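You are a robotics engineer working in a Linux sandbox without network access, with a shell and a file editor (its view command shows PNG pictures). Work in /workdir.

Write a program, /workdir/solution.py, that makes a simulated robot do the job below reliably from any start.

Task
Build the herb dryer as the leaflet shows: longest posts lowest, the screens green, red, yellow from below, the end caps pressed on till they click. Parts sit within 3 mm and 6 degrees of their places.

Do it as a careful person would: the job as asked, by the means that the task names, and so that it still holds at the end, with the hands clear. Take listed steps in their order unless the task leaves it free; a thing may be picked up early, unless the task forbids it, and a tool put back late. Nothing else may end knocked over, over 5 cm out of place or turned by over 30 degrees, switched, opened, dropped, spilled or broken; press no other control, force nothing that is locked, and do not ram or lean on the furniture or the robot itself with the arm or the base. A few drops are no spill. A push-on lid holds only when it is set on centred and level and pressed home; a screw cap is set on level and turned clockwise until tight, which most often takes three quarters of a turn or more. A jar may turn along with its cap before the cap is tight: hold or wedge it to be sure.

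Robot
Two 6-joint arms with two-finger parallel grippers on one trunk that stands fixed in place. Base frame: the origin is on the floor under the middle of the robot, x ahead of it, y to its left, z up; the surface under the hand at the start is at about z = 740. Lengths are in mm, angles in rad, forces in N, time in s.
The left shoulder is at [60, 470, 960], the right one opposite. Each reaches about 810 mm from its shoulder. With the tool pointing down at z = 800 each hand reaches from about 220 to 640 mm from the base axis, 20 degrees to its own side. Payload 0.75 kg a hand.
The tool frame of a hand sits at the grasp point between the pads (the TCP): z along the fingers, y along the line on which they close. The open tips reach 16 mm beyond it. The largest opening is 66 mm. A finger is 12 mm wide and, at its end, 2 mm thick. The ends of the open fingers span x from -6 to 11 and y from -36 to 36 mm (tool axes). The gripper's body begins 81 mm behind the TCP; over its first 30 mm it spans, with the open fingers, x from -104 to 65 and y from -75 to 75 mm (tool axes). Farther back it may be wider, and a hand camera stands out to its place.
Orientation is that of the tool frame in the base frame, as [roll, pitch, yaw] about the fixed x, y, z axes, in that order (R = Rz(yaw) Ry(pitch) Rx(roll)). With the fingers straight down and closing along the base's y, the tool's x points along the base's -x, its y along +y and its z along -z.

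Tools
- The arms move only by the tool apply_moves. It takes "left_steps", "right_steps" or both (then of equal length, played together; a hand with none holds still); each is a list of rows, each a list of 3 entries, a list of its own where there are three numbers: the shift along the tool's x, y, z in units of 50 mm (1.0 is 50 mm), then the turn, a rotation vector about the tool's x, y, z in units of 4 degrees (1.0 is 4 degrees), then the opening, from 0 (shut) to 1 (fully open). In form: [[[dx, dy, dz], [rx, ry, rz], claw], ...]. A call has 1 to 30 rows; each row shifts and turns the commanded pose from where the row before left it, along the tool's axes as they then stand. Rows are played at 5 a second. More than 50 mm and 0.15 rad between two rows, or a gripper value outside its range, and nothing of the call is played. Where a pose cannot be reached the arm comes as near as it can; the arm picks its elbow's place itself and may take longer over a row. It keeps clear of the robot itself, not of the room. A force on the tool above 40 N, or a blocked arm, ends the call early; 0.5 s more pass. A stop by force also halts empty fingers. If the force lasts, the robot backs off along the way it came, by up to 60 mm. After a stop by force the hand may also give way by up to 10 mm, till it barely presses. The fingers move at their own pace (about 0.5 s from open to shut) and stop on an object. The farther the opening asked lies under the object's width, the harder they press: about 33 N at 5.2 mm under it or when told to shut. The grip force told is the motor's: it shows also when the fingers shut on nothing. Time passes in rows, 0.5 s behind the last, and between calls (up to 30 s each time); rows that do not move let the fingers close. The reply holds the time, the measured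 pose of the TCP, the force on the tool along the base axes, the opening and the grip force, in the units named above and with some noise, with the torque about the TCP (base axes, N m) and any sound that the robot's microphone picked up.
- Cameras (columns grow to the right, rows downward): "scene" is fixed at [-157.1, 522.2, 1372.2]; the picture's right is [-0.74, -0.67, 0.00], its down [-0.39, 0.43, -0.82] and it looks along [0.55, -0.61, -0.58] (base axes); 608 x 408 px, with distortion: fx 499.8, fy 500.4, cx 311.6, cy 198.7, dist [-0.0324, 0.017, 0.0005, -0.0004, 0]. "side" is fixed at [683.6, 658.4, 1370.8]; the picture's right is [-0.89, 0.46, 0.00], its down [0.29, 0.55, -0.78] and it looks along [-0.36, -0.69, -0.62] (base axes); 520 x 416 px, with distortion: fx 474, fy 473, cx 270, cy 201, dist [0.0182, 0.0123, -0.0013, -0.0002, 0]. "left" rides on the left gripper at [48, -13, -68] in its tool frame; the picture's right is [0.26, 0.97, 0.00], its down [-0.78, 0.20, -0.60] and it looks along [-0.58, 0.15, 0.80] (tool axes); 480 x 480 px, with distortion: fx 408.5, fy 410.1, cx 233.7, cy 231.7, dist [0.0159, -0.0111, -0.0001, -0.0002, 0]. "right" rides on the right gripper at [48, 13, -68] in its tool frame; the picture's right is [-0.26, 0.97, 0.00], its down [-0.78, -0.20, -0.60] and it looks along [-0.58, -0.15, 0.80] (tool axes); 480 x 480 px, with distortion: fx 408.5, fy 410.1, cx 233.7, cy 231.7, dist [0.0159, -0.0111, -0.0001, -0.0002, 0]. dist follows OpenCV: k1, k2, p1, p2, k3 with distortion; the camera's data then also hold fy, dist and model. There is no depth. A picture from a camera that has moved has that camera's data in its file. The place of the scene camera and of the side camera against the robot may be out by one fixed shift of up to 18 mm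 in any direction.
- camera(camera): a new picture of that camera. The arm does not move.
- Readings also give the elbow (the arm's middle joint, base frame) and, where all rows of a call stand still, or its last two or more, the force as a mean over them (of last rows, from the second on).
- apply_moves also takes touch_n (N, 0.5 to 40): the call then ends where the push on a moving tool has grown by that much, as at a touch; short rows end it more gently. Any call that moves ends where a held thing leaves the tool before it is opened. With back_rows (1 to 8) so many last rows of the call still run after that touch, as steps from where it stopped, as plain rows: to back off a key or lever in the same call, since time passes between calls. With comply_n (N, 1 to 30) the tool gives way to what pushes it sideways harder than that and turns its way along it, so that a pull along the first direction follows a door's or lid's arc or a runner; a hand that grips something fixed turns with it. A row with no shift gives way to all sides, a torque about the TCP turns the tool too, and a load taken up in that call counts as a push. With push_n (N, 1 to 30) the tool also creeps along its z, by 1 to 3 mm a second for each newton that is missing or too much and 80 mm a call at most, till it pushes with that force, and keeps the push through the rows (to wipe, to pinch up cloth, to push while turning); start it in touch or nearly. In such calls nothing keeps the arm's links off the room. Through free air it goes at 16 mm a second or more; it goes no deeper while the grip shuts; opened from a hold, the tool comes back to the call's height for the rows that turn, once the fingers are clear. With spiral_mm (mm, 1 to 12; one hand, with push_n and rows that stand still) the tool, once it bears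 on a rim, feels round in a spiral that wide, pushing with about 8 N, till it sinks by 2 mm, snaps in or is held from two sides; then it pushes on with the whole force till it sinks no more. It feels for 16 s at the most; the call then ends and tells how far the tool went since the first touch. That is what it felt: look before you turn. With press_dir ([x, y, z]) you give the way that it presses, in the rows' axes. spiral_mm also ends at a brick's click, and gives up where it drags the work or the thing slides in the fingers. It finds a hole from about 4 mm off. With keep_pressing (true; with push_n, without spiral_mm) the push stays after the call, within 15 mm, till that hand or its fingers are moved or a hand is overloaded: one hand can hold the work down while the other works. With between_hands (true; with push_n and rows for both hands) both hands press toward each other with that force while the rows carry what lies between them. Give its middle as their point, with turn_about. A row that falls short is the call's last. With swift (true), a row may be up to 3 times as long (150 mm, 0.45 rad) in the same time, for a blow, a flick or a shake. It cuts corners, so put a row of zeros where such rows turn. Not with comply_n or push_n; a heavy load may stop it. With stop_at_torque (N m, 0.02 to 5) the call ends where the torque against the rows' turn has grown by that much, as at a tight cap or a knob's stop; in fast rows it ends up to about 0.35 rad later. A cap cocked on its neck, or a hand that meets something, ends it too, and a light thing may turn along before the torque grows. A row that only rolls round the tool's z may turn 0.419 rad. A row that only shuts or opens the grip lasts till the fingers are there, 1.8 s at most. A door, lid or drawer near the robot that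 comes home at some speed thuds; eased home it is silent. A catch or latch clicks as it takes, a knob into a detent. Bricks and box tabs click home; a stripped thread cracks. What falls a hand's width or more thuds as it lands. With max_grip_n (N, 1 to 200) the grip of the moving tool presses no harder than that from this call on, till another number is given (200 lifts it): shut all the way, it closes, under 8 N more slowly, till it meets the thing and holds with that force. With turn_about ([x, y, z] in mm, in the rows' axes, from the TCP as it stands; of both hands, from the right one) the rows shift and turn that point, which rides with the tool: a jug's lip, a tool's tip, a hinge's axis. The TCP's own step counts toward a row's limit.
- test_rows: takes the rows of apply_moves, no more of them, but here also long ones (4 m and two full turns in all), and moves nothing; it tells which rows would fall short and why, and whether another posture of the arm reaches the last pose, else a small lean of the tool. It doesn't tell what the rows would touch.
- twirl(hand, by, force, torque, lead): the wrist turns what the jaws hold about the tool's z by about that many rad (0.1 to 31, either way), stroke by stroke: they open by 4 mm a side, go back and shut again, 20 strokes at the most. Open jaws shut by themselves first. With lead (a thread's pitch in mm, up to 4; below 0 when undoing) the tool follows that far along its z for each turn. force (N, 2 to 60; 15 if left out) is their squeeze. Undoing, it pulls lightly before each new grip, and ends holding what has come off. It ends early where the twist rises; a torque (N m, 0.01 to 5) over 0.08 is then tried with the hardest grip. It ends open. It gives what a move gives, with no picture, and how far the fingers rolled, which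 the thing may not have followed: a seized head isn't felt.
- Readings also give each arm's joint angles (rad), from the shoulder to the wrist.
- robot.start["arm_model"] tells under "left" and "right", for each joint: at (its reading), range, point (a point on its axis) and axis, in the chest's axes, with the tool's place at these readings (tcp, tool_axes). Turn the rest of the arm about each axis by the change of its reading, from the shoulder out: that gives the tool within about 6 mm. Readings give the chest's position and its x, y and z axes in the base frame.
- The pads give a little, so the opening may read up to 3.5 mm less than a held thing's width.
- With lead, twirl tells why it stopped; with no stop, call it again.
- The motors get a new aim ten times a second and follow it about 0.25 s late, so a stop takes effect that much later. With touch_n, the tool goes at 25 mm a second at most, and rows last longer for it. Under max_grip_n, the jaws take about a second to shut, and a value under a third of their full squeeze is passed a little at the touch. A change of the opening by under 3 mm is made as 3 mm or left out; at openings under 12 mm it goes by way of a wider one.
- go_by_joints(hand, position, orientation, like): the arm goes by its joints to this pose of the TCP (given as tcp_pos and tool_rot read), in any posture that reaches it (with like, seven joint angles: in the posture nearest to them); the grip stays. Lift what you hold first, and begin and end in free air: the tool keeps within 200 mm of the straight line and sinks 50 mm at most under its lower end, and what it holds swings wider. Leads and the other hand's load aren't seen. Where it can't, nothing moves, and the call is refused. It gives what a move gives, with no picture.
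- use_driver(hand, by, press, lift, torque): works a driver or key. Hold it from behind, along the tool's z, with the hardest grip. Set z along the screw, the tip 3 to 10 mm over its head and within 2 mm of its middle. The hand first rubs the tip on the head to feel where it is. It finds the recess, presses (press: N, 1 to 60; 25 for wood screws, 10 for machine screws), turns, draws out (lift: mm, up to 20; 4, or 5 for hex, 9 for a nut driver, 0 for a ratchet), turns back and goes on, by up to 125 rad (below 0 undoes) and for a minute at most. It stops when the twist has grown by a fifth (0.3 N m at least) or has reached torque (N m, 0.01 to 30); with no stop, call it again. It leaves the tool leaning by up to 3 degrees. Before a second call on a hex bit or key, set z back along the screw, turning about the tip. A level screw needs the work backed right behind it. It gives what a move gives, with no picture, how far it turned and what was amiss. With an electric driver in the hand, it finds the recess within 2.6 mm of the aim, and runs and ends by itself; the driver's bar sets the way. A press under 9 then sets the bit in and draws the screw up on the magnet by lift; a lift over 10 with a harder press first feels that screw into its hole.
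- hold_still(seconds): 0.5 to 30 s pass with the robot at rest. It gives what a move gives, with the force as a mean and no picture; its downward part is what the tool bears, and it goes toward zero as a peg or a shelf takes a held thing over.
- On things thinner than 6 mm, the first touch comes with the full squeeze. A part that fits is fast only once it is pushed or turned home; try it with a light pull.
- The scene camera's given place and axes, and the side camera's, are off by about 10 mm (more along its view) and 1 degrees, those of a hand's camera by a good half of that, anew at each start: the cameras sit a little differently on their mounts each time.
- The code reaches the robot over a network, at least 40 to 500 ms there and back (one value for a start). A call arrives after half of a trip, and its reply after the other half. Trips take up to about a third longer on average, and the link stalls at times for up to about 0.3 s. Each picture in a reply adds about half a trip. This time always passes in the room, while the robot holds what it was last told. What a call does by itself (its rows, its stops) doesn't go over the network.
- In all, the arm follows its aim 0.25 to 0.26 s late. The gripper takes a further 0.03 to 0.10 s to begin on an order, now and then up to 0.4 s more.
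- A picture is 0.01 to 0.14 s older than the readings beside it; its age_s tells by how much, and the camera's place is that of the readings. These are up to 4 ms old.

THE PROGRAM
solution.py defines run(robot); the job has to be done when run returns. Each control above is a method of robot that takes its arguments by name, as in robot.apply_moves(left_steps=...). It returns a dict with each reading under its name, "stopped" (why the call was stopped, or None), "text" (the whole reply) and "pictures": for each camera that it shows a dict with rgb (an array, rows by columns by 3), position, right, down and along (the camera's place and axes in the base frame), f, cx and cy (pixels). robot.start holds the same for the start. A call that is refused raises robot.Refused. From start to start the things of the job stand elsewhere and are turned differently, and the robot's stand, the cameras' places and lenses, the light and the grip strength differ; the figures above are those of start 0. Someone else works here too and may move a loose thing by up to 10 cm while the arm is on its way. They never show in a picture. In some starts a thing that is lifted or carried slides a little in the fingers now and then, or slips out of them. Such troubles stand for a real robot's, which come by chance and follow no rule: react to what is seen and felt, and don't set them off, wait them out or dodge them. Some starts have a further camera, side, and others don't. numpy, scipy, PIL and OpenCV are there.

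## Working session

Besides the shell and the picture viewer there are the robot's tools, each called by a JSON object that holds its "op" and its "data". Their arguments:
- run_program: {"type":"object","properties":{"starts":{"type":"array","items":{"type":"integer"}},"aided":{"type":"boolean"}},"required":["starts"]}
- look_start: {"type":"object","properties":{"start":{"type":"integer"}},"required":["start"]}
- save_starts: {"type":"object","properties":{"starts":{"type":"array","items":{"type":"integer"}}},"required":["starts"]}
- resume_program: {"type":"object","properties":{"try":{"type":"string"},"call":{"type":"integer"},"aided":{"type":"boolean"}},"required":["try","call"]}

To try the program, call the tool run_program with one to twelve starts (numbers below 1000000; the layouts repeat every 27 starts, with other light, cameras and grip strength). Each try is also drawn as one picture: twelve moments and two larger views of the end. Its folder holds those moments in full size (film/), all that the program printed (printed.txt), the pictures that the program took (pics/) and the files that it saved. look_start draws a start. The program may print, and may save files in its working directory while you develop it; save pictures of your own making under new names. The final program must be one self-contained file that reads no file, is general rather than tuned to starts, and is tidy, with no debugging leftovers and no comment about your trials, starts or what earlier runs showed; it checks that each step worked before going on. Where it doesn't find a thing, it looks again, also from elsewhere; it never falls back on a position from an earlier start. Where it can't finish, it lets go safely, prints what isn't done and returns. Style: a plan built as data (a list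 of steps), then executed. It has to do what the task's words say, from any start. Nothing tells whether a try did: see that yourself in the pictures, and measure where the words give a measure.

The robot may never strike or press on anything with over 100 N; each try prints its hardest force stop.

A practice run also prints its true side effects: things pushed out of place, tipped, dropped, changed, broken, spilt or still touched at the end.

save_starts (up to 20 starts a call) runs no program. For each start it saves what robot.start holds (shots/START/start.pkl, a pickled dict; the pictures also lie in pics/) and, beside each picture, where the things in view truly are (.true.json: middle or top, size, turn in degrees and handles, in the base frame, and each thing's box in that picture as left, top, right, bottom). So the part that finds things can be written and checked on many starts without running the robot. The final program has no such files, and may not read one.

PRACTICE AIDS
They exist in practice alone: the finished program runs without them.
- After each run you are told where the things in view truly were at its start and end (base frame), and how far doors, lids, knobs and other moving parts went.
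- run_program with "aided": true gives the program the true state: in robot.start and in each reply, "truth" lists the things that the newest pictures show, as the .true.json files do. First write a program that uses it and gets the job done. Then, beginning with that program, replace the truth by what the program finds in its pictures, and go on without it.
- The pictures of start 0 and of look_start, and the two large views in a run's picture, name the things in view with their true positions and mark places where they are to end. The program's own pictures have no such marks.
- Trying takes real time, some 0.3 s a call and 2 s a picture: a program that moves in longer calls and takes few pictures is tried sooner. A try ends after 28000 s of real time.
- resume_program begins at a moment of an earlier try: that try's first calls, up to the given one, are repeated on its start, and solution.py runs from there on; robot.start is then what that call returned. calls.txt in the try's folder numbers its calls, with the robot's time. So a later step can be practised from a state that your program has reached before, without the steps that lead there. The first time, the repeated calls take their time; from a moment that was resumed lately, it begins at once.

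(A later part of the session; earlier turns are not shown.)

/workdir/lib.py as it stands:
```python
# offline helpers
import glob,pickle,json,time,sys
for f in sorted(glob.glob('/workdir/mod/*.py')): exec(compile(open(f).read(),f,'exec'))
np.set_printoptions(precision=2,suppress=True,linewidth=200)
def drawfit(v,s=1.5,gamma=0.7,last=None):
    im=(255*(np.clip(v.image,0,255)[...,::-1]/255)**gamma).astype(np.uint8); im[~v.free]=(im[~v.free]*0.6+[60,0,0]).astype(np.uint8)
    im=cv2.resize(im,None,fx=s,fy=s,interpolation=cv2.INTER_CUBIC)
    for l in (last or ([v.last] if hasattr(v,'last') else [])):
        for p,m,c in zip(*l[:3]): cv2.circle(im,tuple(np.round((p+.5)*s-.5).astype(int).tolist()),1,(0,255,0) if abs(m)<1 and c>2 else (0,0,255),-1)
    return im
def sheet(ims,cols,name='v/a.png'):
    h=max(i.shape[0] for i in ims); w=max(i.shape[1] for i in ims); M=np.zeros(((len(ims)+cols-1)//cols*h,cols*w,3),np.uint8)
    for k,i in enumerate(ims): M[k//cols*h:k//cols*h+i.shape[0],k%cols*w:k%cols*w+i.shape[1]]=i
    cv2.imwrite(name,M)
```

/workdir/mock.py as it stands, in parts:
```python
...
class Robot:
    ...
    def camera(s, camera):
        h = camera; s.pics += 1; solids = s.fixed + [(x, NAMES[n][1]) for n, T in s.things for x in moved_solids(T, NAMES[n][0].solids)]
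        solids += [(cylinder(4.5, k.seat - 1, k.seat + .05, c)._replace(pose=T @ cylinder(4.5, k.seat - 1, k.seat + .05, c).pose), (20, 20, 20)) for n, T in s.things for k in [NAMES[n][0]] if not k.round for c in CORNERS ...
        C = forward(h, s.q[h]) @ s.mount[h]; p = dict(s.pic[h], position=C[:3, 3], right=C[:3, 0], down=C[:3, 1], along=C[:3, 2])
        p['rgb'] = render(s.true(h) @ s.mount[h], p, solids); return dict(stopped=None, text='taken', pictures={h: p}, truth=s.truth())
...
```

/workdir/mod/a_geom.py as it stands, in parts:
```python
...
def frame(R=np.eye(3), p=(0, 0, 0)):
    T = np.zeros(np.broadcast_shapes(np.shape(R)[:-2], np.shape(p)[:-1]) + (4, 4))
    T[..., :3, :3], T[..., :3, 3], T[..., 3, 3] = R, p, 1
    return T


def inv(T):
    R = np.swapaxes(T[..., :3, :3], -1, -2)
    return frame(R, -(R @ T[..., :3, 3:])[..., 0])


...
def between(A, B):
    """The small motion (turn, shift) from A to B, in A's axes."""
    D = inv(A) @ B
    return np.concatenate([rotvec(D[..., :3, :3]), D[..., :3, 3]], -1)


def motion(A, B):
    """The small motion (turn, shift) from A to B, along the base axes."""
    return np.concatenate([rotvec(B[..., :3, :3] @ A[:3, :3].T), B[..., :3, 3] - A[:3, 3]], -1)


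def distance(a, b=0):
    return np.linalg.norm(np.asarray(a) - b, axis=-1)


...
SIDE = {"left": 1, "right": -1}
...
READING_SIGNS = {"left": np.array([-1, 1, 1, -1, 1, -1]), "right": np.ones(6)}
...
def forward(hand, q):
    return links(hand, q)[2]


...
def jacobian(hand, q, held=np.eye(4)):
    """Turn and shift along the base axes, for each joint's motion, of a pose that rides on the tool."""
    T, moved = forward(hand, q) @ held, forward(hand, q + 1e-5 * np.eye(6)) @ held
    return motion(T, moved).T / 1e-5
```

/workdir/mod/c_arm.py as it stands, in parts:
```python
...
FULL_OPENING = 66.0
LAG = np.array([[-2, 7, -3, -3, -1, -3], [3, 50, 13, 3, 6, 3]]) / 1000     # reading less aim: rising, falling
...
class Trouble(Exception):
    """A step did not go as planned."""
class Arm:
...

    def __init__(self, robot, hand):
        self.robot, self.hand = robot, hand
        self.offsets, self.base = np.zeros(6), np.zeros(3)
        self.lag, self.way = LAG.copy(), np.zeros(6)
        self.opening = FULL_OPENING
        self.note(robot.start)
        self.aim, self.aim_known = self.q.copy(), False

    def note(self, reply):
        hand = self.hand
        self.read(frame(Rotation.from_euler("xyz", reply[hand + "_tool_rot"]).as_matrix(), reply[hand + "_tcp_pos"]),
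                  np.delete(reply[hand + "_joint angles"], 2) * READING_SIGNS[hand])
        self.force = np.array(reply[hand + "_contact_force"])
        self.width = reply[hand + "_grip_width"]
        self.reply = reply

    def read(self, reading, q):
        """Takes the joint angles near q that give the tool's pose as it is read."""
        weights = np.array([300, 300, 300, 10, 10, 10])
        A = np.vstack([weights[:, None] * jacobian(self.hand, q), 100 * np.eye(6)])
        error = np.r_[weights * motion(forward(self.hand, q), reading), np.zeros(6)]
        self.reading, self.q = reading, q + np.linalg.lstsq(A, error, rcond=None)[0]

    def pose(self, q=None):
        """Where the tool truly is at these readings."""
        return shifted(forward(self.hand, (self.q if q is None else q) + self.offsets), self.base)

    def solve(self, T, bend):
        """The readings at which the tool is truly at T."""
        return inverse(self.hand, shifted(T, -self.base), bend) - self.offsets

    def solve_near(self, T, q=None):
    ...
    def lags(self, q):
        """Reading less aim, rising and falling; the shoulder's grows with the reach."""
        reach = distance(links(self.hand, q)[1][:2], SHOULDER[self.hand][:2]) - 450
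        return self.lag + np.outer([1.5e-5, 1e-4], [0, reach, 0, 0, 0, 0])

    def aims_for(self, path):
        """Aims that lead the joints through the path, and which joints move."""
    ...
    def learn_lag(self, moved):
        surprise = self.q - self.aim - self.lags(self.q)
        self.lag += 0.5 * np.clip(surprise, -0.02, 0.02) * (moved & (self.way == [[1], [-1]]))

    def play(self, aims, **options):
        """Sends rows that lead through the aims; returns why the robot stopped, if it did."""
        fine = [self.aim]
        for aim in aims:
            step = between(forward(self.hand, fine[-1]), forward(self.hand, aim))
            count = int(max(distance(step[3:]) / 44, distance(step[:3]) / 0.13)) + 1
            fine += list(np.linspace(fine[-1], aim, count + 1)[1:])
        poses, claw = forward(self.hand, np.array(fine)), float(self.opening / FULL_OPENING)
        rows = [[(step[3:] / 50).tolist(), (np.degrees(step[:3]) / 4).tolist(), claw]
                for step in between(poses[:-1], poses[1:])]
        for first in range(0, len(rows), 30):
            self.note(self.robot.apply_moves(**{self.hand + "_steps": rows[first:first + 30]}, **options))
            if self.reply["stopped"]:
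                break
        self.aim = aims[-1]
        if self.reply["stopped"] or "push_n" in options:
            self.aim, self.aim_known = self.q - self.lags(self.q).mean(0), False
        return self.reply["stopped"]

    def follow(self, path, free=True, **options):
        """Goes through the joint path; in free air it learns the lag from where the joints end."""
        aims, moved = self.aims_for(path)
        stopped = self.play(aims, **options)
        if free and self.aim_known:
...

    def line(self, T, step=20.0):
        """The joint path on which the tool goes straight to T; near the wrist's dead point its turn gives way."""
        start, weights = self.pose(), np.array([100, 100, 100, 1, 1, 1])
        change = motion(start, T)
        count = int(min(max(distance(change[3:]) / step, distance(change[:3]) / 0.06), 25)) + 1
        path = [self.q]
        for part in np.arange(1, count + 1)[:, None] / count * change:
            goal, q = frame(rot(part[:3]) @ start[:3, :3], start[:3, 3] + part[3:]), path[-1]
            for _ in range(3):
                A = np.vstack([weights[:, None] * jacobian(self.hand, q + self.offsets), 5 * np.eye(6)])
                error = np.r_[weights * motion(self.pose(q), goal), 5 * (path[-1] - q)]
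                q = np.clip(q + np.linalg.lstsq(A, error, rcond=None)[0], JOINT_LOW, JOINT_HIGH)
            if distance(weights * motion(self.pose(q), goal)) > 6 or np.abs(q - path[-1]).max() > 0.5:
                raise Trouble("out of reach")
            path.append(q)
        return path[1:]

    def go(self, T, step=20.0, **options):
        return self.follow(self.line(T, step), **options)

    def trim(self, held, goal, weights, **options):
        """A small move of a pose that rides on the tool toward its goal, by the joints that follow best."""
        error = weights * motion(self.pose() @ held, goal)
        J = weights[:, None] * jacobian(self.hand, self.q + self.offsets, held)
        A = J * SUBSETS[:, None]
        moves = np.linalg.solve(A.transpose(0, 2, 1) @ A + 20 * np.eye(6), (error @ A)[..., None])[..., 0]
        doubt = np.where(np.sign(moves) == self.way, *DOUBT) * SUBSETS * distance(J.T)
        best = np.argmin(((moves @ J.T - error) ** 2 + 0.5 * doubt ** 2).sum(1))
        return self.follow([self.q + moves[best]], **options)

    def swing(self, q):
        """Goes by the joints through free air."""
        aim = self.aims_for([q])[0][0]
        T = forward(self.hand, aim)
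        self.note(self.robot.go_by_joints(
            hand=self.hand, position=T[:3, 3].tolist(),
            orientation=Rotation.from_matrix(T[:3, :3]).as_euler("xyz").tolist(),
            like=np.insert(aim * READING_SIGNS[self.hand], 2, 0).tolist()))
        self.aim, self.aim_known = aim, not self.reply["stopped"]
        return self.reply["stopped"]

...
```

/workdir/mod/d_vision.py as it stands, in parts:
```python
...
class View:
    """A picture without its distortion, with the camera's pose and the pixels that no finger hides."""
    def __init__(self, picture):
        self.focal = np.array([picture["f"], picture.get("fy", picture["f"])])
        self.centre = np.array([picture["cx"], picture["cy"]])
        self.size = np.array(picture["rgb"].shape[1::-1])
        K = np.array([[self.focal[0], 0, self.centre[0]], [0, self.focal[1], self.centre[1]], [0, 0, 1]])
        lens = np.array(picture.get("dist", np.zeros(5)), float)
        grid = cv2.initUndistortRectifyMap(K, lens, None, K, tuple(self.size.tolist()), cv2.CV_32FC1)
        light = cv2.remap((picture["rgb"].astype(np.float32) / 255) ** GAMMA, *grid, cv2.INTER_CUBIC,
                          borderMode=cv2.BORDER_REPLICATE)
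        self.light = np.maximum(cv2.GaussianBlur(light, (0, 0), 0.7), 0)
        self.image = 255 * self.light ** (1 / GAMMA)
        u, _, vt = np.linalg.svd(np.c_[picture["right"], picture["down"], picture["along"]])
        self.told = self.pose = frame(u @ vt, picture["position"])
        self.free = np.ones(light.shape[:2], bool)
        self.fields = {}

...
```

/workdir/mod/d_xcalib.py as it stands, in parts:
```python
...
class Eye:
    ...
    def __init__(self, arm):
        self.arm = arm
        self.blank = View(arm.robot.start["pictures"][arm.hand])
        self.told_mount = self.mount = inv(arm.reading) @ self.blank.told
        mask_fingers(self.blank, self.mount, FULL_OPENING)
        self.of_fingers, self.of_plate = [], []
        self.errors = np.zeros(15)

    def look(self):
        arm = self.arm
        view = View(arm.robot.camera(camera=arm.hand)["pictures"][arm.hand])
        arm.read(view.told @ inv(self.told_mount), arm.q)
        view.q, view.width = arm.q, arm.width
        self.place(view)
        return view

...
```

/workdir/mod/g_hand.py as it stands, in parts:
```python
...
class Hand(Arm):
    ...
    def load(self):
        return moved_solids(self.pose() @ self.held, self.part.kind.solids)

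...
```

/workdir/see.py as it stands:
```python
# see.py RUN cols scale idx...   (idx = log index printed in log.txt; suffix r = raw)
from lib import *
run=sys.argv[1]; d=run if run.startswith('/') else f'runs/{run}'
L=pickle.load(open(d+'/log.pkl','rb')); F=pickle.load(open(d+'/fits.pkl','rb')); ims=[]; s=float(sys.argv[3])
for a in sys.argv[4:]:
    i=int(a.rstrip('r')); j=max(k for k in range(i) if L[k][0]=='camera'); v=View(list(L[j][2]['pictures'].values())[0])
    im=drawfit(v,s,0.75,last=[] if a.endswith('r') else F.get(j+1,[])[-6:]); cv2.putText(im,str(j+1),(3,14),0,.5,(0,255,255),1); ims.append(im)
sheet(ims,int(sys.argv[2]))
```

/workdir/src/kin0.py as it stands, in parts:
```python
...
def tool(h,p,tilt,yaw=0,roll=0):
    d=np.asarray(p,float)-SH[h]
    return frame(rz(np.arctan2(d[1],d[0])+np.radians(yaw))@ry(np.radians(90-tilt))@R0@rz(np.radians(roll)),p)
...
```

```bash
cd /workdir; cat > t10.py <<'E'
from lib import *
run='011_start0'
L=pickle.load(open(f'runs/{run}/log.pkl','rb')); s0=pickle.load(open(f'shots/{run.split("start")[1]}/start.pkl','rb')); res={}
rd=lambda r,h: frame(Rotation.from_euler('xyz',r[h+'_tool_rot']).as_matrix(),r[h+'_tcp_pos'])
cam=lambda p: frame(Rotation.from_matrix(np.c_[p['right'],p['down'],p['along']]).as_matrix(),p['position'])
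h='left'; M=inv(rd(s0,h))@cam(s0['pictures'][h]); print(M)
for i,(n,k,r) in enumerate(L[:220]):
    if n=='camera' and k['camera']==h:
        p=r['pictures'][h]; C=cam(p)@inv(M); a=L[i-1][2]; q=np.delete(a[h+'_joint angles'],2)*READING_SIGNS[h]
        d=between(rd(a,h),C)*[1000,1000,1000,1,1,1]; e=between(rd(a,h),forward(h,q))*[1000,1000,1000,1,1,1]
        print(i,L[i-1][0][:5],d,' fk',e,q, motion(rd(a,h),C)[3:])
E
python t10.py
```

```text
[[  0.26  -0.78  -0.58  49.15]
 [  0.97   0.2    0.15 -11.83]
 [ -0.    -0.6    0.8  -67.01]
 [  0.     0.     0.     1.  ]]
3 go_by [ 2.17 -1.26 -2.06 -0.36 -1.43 -0.05]  fk [ 1.5   0.54 -0.44  0.01  0.06  0.19] [-0.96  0.67  0.81 -0.    1.65 -0.05] [-0.91 -1.17  0.06]
5 go_by [ 0.76 -1.19 -2.02 -0.35  0.81 -1.04]  fk [-0.41  0.19 -1.07 -0.07  0.53  0.56] [-1.19  0.24  1.84  0.43  0.44 -1.82] [-0.21  1.29  0.41]
7 go_by [ 1.76 -1.87 -2.18 -1.2  -2.6  -0.57]  fk [ 0.51  1.17 -0.77  0.44  0.06  0.32] [-0.55  0.36  1.61 -0.42  0.88  1.64] [-2.91  0.06  0.29]
9 go_by [ 2.31  0.68 -0.18 -1.91 -2.19  0.22]  fk [ 0.87 -0.02  2.25 -0.61  0.06  0.14] [-0.67  1.04  0.39 -0.22  1.6   1.72] [-2.9   0.3  -0.14]
11 go_by [-0.28 -1.98 -4.7   0.19 -0.07 -0.61]  fk [-0.46 -0.36  1.21  0.09 -0.51  0.27] [-0.86  0.13  1.99 -0.69  0.49 -0.17] [-0.28  0.34  0.46]
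13 go_by [ 0.68 -1.37 -0.74 -1.2   0.92 -0.78]  fk [ 1.64  2.25  1.08  0.28 -0.07 -0.65] [-1.25  0.77  0.77  0.33  1.28 -2.04] [-0.01  1.63  0.5 ]
15 go_by [ 0.48 -1.62  0.45 -0.11 -1.93 -0.45]  fk [-0.43 -1.33  0.59 -0.05  0.22  0.05] [-1.22  0.36  1.55  0.48  1.1  -0.21] [-1.78 -0.8  -0.37]
17 go_by [ 2.35 -1.5  -3.4  -0.36 -1.   -0.45]  fk [-0.76  0.4   1.03 -0.01  0.25  0.11] [-0.74  0.54  1.36 -0.46  1.05  0.07] [-0.22 -0.73  0.87]
39 apply [ 1.63  0.03 -1.52  0.01 -1.47 -0.73]  fk [ 1.37  2.8  -1.36  0.75  0.01  0.27] [-0.82  0.35  1.9   0.    0.53  0.14] [-1.39 -0.64  0.6 ]
45 apply [ 1.25 -0.56 -0.42 -0.28 -1.6  -1.31]  fk [ 0.62  0.66  0.87 -0.05 -0.06 -0.29] [-0.83  0.36  1.91  0.03  0.5   0.13] [-1.5  -0.79  1.21]
50 apply [ 5.29 -0.88 -4.23  1.29 -2.18  1.3 ]  fk [-0.55 -1.61  0.92 -0.66 -0.42 -0.58] [-0.8   0.85  1.    0.01  0.91  0.15] [-2.1  -0.61 -1.83]
55 apply [ 0.95 -1.3  -1.22  0.24 -1.63 -0.81]  fk [-0.72 -1.96  0.15 -0.16  0.51 -0.17] [-0.79  0.85  1.    0.01  0.9   0.16] [-1.66 -0.55  0.55]
61 apply [ 1.54  0.48 -1.81  0.09 -1.91 -0.51]  fk [-0.05  2.79  2.29  0.55 -0.19  0.28] [-0.79  0.83  1.07 -0.    0.83  0.17] [-1.73 -0.91  0.31]
70 apply [ 2.15 -1.3  -2.33 -0.02 -2.01 -0.57]  fk [ 0.5  -1.3   1.16 -0.4  -0.21 -0.53] [-0.79  0.86  1.06 -0.    0.79  0.17] [-1.78 -1.02  0.39]
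73 apply [ 1.25 -0.55 -2.01 -0.05 -1.42 -1.38]  fk [0.33 1.61 0.4  0.3  0.11 0.07] [-0.79  0.79  1.03  0.01  0.89  0.17] [-1.53 -0.45  1.16]
127 apply [ 1.08 -0.87 -1.21  0.38 -1.3  -1.13]  fk [0.01 0.12 0.84 0.2  0.39 0.13] [-0.7   0.7   1.33  0.05  0.56  0.05] [-1.59 -0.35  0.67]
136 apply [-0.01  0.78 -1.35  0.   -1.36 -0.91]  fk [-1.69  0.56  2.68 -0.25  0.3  -0.03] [-0.7   0.74  1.3   0.06  0.55  0.05] [-1.32 -0.68  0.67]
140 apply [ 2.16 -0.54 -0.63  0.19 -1.76 -0.47]  fk [0.32 2.82 0.99 0.49 0.42 0.1 ] [-1.04  0.97  0.83  0.04  0.77  0.05] [-1.76 -0.44  0.18]
146 apply [ 0.95 -0.99 -0.81 -0.28 -1.91 -0.91]  fk [0.09 0.67 0.6  0.19 0.52 0.2 ] [-1.04  0.97  0.84  0.04  0.76  0.04] [-1.86 -0.68  0.79]
154 apply [ 1.67 -0.65 -0.37 -0.22 -1.78 -0.67]  fk [0.62 1.15 0.87 0.14 0.57 0.08] [-1.04  1.06  0.72  0.04  0.85  0.04] [-1.68 -0.72  0.58]
157 apply [ 0.18 -1.26 -2.44 -0.73 -1.59 -1.52]  fk [-0.38  0.21 -0.06  0.15 -0.07  0.27] [-1.05  1.    0.68  0.04  0.95  0.04] [-1.54 -0.68  1.59]
162 apply [ 1.06 -0.48 -2.09 -1.08 -2.52 -0.19]  fk [ 0.34  2.17 -0.06  0.31 -0.26  0.34] [-0.49  0.12  2.39 -0.72  0.54  1.78] [-2.62 -0.71  0.47]
184 apply [ 0.78 -0.76 -0.91 -1.71 -1.73 -1.68]  fk [ 0.53  1.54  2.18  0.11 -0.15 -0.05] [-0.91  0.79  0.95 -0.26  1.04  0.83] [-1.93 -0.74  2.11]
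189 apply [ 1.8   0.14 -0.51  0.27 -1.85 -0.53]  fk [ 0.14  0.5   2.1  -0.02  0.3  -0.33] [-0.94  0.48  1.7   0.09  0.59 -0.04] [-1.78 -0.72  0.28]
197 apply [ 2.04 -0.3  -1.17 -0.08 -1.46 -0.81]  fk [ 0.64  0.62  1.37 -0.19  0.07 -0.22] [-0.93  0.52  1.69  0.07  0.56 -0.01] [-1.35 -0.68  0.7 ]
201 apply [ 2.46 -0.03 -1.09  0.29 -1.44 -0.17]  fk [ 1.36 -1.38  1.94 -0.52 -0.23 -0.6 ] [-0.8   0.79  0.92  0.02  1.05  0.14] [-1.34 -0.6  -0.06]
209 apply [ 1.13 -3.19 -1.79  0.15 -1.56 -0.83]  fk [-0.05  0.9   1.51  0.19 -0.17  0.07] [-0.79  0.82  0.93  0.02  1.    0.14] [-1.55 -0.61  0.59]
212 apply [ 1.83  0.66 -1.18 -0.37 -1.73 -0.64]  fk [ 0.41  2.53  0.41 -0.08 -0.03  0.18] [-0.8   0.79  0.83  0.03  1.13  0.13] [-1.36 -1.16  0.59]
217 apply [ 2.45 -0.3  -1.28 -0.15 -1.74 -0.49]  fk [ 1.42  0.14  0.82 -0.15 -0.25 -0.27] [-0.85  0.06  2.35  0.05  0.53  0.07] [-1.42 -1.05  0.42]
```

```bash
cd /workdir; cat > t10.py <<'E'
from lib import *
rd=lambda r,h: frame(Rotation.from_euler('xyz',r[h+'_tool_rot']).as_matrix(),r[h+'_tcp_pos'])
cam=lambda p: frame(Rotation.from_matrix(np.c_[p['right'],p['down'],p['along']]).as_matrix(),p['position'])
for run in ('011_start0','011_start7','010_start1'):
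  L=pickle.load(open(f'runs/{run}/log.pkl','rb')); s0=pickle.load(open(f'shots/{run.split("start")[1]}/start.pkl','rb'))
  for h in SIDE:
    A=[];y=[];W=[];rv=[]
    M=inv(rd(s0,h))@cam(s0['pictures'][h])
    for i,(n,k,r) in enumerate(L):
        if n=='camera' and k['camera']==h and L[i-1][0]!='camera':
            T=rd(L[i-1][2],h); C=cam(r['pictures'][h]); A.append(np.c_[np.eye(3),T[:3,:3]]); y.append(C[:3,3]-T[:3,3]); rv.append(between(T@M,C)[:3]*1000)
    if len(A)<10: continue
    A=np.array(A);y=np.array(y)
    f=least_squares(lambda x:(A@x-y).ravel(),np.zeros(6),loss='soft_l1',f_scale=0.3)
    f2=least_squares(lambda x:(A[:,:,3:]@x-y).ravel(),np.zeros(3),loss='soft_l1',f_scale=0.3)
    print(run,h,len(A),'b,m',f.x,'mad',np.median(abs(f.fun)),'| only m',f2.x,np.median(abs(f2.fun)),'| start m',M[:3,3],'start resid',cam(s0['pictures'][h])[:3,3]-rd(s0,h)[:3,3]-f.x[:3]-rd(s0,h)[:3,:3]@f.x[3:], np.median(rv,0))
print(s0['pictures']['left']['position'],s0['pictures']['left']['right'])
E
python t10.py
```

```text
011_start0 left 49 b,m [ -1.46   0.56  -0.79  47.6  -12.55 -67.83] mad 0.1692241447511904 | only m [ 48.91 -13.47 -67.62] 0.25247630261047505 | start m [ 49.15 -11.83 -67.01] start resid [-0.1   0.16 -0.01] [-0.56 -0.35 -1.96]
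011_start0 right 47 b,m [ -0.47   0.77  -0.09  47.55  12.51 -67.96] mad 0.12932049658725475 | only m [ 47.41  13.26 -67.82] 0.21052383058900404 | start m [ 48.09  13.42 -67.74] start resid [-0.08  0.14 -0.13] [0.38 0.74 0.9 ]
011_start7 left 14 b,m [  1.28  -1.08  -0.81  47.55 -12.78 -68.06] mad 0.17028957135631906 | only m [ 47.32 -12.33 -66.54] 0.3580025544166112 | start m [ 46.48 -13.4  -67.09] start resid [-0.22  0.47 -0.18] [ 1.32  1.35 -0.95]
011_start7 right 23 b,m [  0.15  -0.65   0.02  47.54  12.53 -67.92] mad 0.1615923492291671 | only m [ 47.59  12.01 -68.11] 0.1844246970217025 | start m [ 47.49  11.96 -67.71] start resid [-0.11  0.08 -0.23] [ 1.08  0.5  -1.39]
010_start1 left 33 b,m [  0.9    0.73  -0.81  47.64 -12.56 -68.09] mad 0.17110640254261966 | only m [ 48.   -11.55 -67.34] 0.25372372756778105 | start m [ 46.89 -11.6  -67.38] start resid [-0.15  0.24  0.1 ] [0.65 0.19 0.32]
010_start1 right 35 b,m [  0.56   0.22  -0.06  47.48  12.53 -67.94] mad 0.13424823868361813 | only m [ 47.14  12.23 -67.66] 0.20121583961083545 | start m [ 46.95  12.72 -68.04] start resid [-0.03 -0.02  0.15] [-1.2  -0.39  0.08]
[ 259.2  167.  1161.2] [-0.25  0.97  0.01]
```

```bash
cd /workdir
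python - <<'E'
import re
s=open('mod/c_arm.py').read()
old=s[s.index('    def __init__(self, robot, hand):'):s.index('    def pose(self')]
new='''    def __init__(self, robot, hand):
        self.robot, self.hand, self.other = robot, hand, None
        self.offsets, self.base = np.zeros(6), np.zeros(3)
        self.lag, self.way = LAG.copy(), np.zeros(6)
        self.opening = FULL_OPENING
        self.note(robot.start)
        self.aim, self.aim_known = self.q.copy(), False

    def note(self, reply):
        """Takes the joint angles that agree best with the readings of the joints and of the tool."""
        hand, weights = self.hand, np.array([300, 300, 300, 10, 10, 10])
        reading = frame(Rotation.from_euler("xyz", reply[hand + "_tool_rot"]).as_matrix(), reply[hand + "_tcp_pos"])
        q = np.delete(reply[hand + "_joint angles"], 2) * READING_SIGNS[hand]
        A = np.vstack([weights[:, None] * jacobian(hand, q), 100 * np.eye(6)])
        error = np.r_[weights * motion(forward(hand, q), reading), np.zeros(6)]
        self.q = q + np.linalg.lstsq(A, error, rcond=None)[0]
        self.width, self.force = reply[hand + "_grip_width"], np.array(reply[hand + "_contact_force"])

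    def order(self, control, **arguments):
        reply = getattr(self.robot, control)(**arguments)
        self.note(reply)
        self.other.note(reply)
        if reply["stopped"]:
            self.lose_aim()
            raise Trouble("the %s arm was stopped: %s" % (self.hand, reply["stopped"]))
        return reply

    def lose_aim(self):
        self.aim, self.aim_known = self.q - self.lags(self.q).mean(0), False

'''
s=s.replace(old,new)
old=s[s.index('        for first in range(0, len(rows), 30):'):s.index('    def line(self')]
new='''        for first in range(0, len(rows), 30):
            reply = self.order("apply_moves", **{self.hand + "_steps": rows[first:first + 30]}, **options)
        self.aim = aims[-1]
        return reply

    def follow(self, path, free=True):
        """Goes through the joint path; in free air it learns the lag from where the joints end."""
        aims, moved = self.aims_for(path)
        self.play(aims)
        if free and self.aim_known:
            self.learn_lag(moved)

'''
s=s.replace(old,new).replace('"""Sends rows that lead through the aims; returns why the robot stopped, if it did."""','"""Sends rows that lead through the aims."""')
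s=s.replace('''    def go(self, T, step=20.0, **options):
        return self.follow(self.line(T, step), **options)''','''    def go(self, T, step=20.0, free=True):
        self.follow(self.line(T, step), free)''')
s=s.replace('def trim(self, held, goal, weights, **options):','def trim(self, held, goal, weights, free=True):').replace('        return self.follow([self.q + moves[best]], **options)','        self.follow([self.q + moves[best]], free)')
old=s[s.index('    def swing(self, q):'):]
new='''    def swing(self, q, halvings=3):
        """Goes by the joints through free air, in legs that keep near the straight line."""
        tips = forward(self.hand, np.linspace(self.q, q, 9))[:, :3, 3]
        bow, sink = distance(tips, np.linspace(tips[0], tips[-1], 9)).max(), tips[[0, -1], 2].min() - tips[:, 2].min()
        if not halvings or (bow < 100 and sink < 30):
            aim = self.aims_for([q])[0][0]
            T = forward(self.hand, aim)
            try:
                self.order("go_by_joints", hand=self.hand, position=T[:3, 3].tolist(),
                           orientation=Rotation.from_matrix(T[:3, :3]).as_euler("xyz").tolist(),
                           like=np.insert(aim * READING_SIGNS[self.hand], 2, 0).tolist())
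                self.aim, self.aim_known = aim, True
                return
            except self.robot.Refused as refusal:
                if not halvings:
                    raise Trouble("the %s arm finds no way: %s" % (self.hand, refusal))
        self.swing((self.q + q) / 2, halvings - 1)
        self.swing(q, halvings - 1)

    def grip(self, opening, **options):
        self.opening = opening
        self.play([self.aim] * 2, **options)
'''
s=s.replace(old,new)
open('mod/c_arm.py','w').write(s)

s=open('mod/d_xcalib.py').read()
s=s.replace('inv(arm.reading) @ self.blank.told','inv(arm.pose()) @ self.blank.pose')
s=s.replace('''        view = View(arm.robot.camera(camera=arm.hand)["pictures"][arm.hand])
        arm.read(view.told @ inv(self.told_mount), arm.q)
''','''        arm.order("hold_still", seconds=0.7)
        view = View(arm.robot.camera(camera=arm.hand)["pictures"][arm.hand])
''')
open('mod/d_xcalib.py','w').write(s)
s=open('mod/d_vision.py').read()
s=s.replace('self.told = self.pose =','self.pose =')
open('mod/d_vision.py','w').write(s)
E
grep -n "told\b\|\.reading\|\.reply" mod/*.py exp/common.py exp/e7.py see.py
```

```text
exp/e7.py:56:        LOG_('  push', f, off(), h.force, h.reply['text'].split('chest axes')[-1].split('\n')[1:], h.reply['text'][:h.reply['text'].find('time')])
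```

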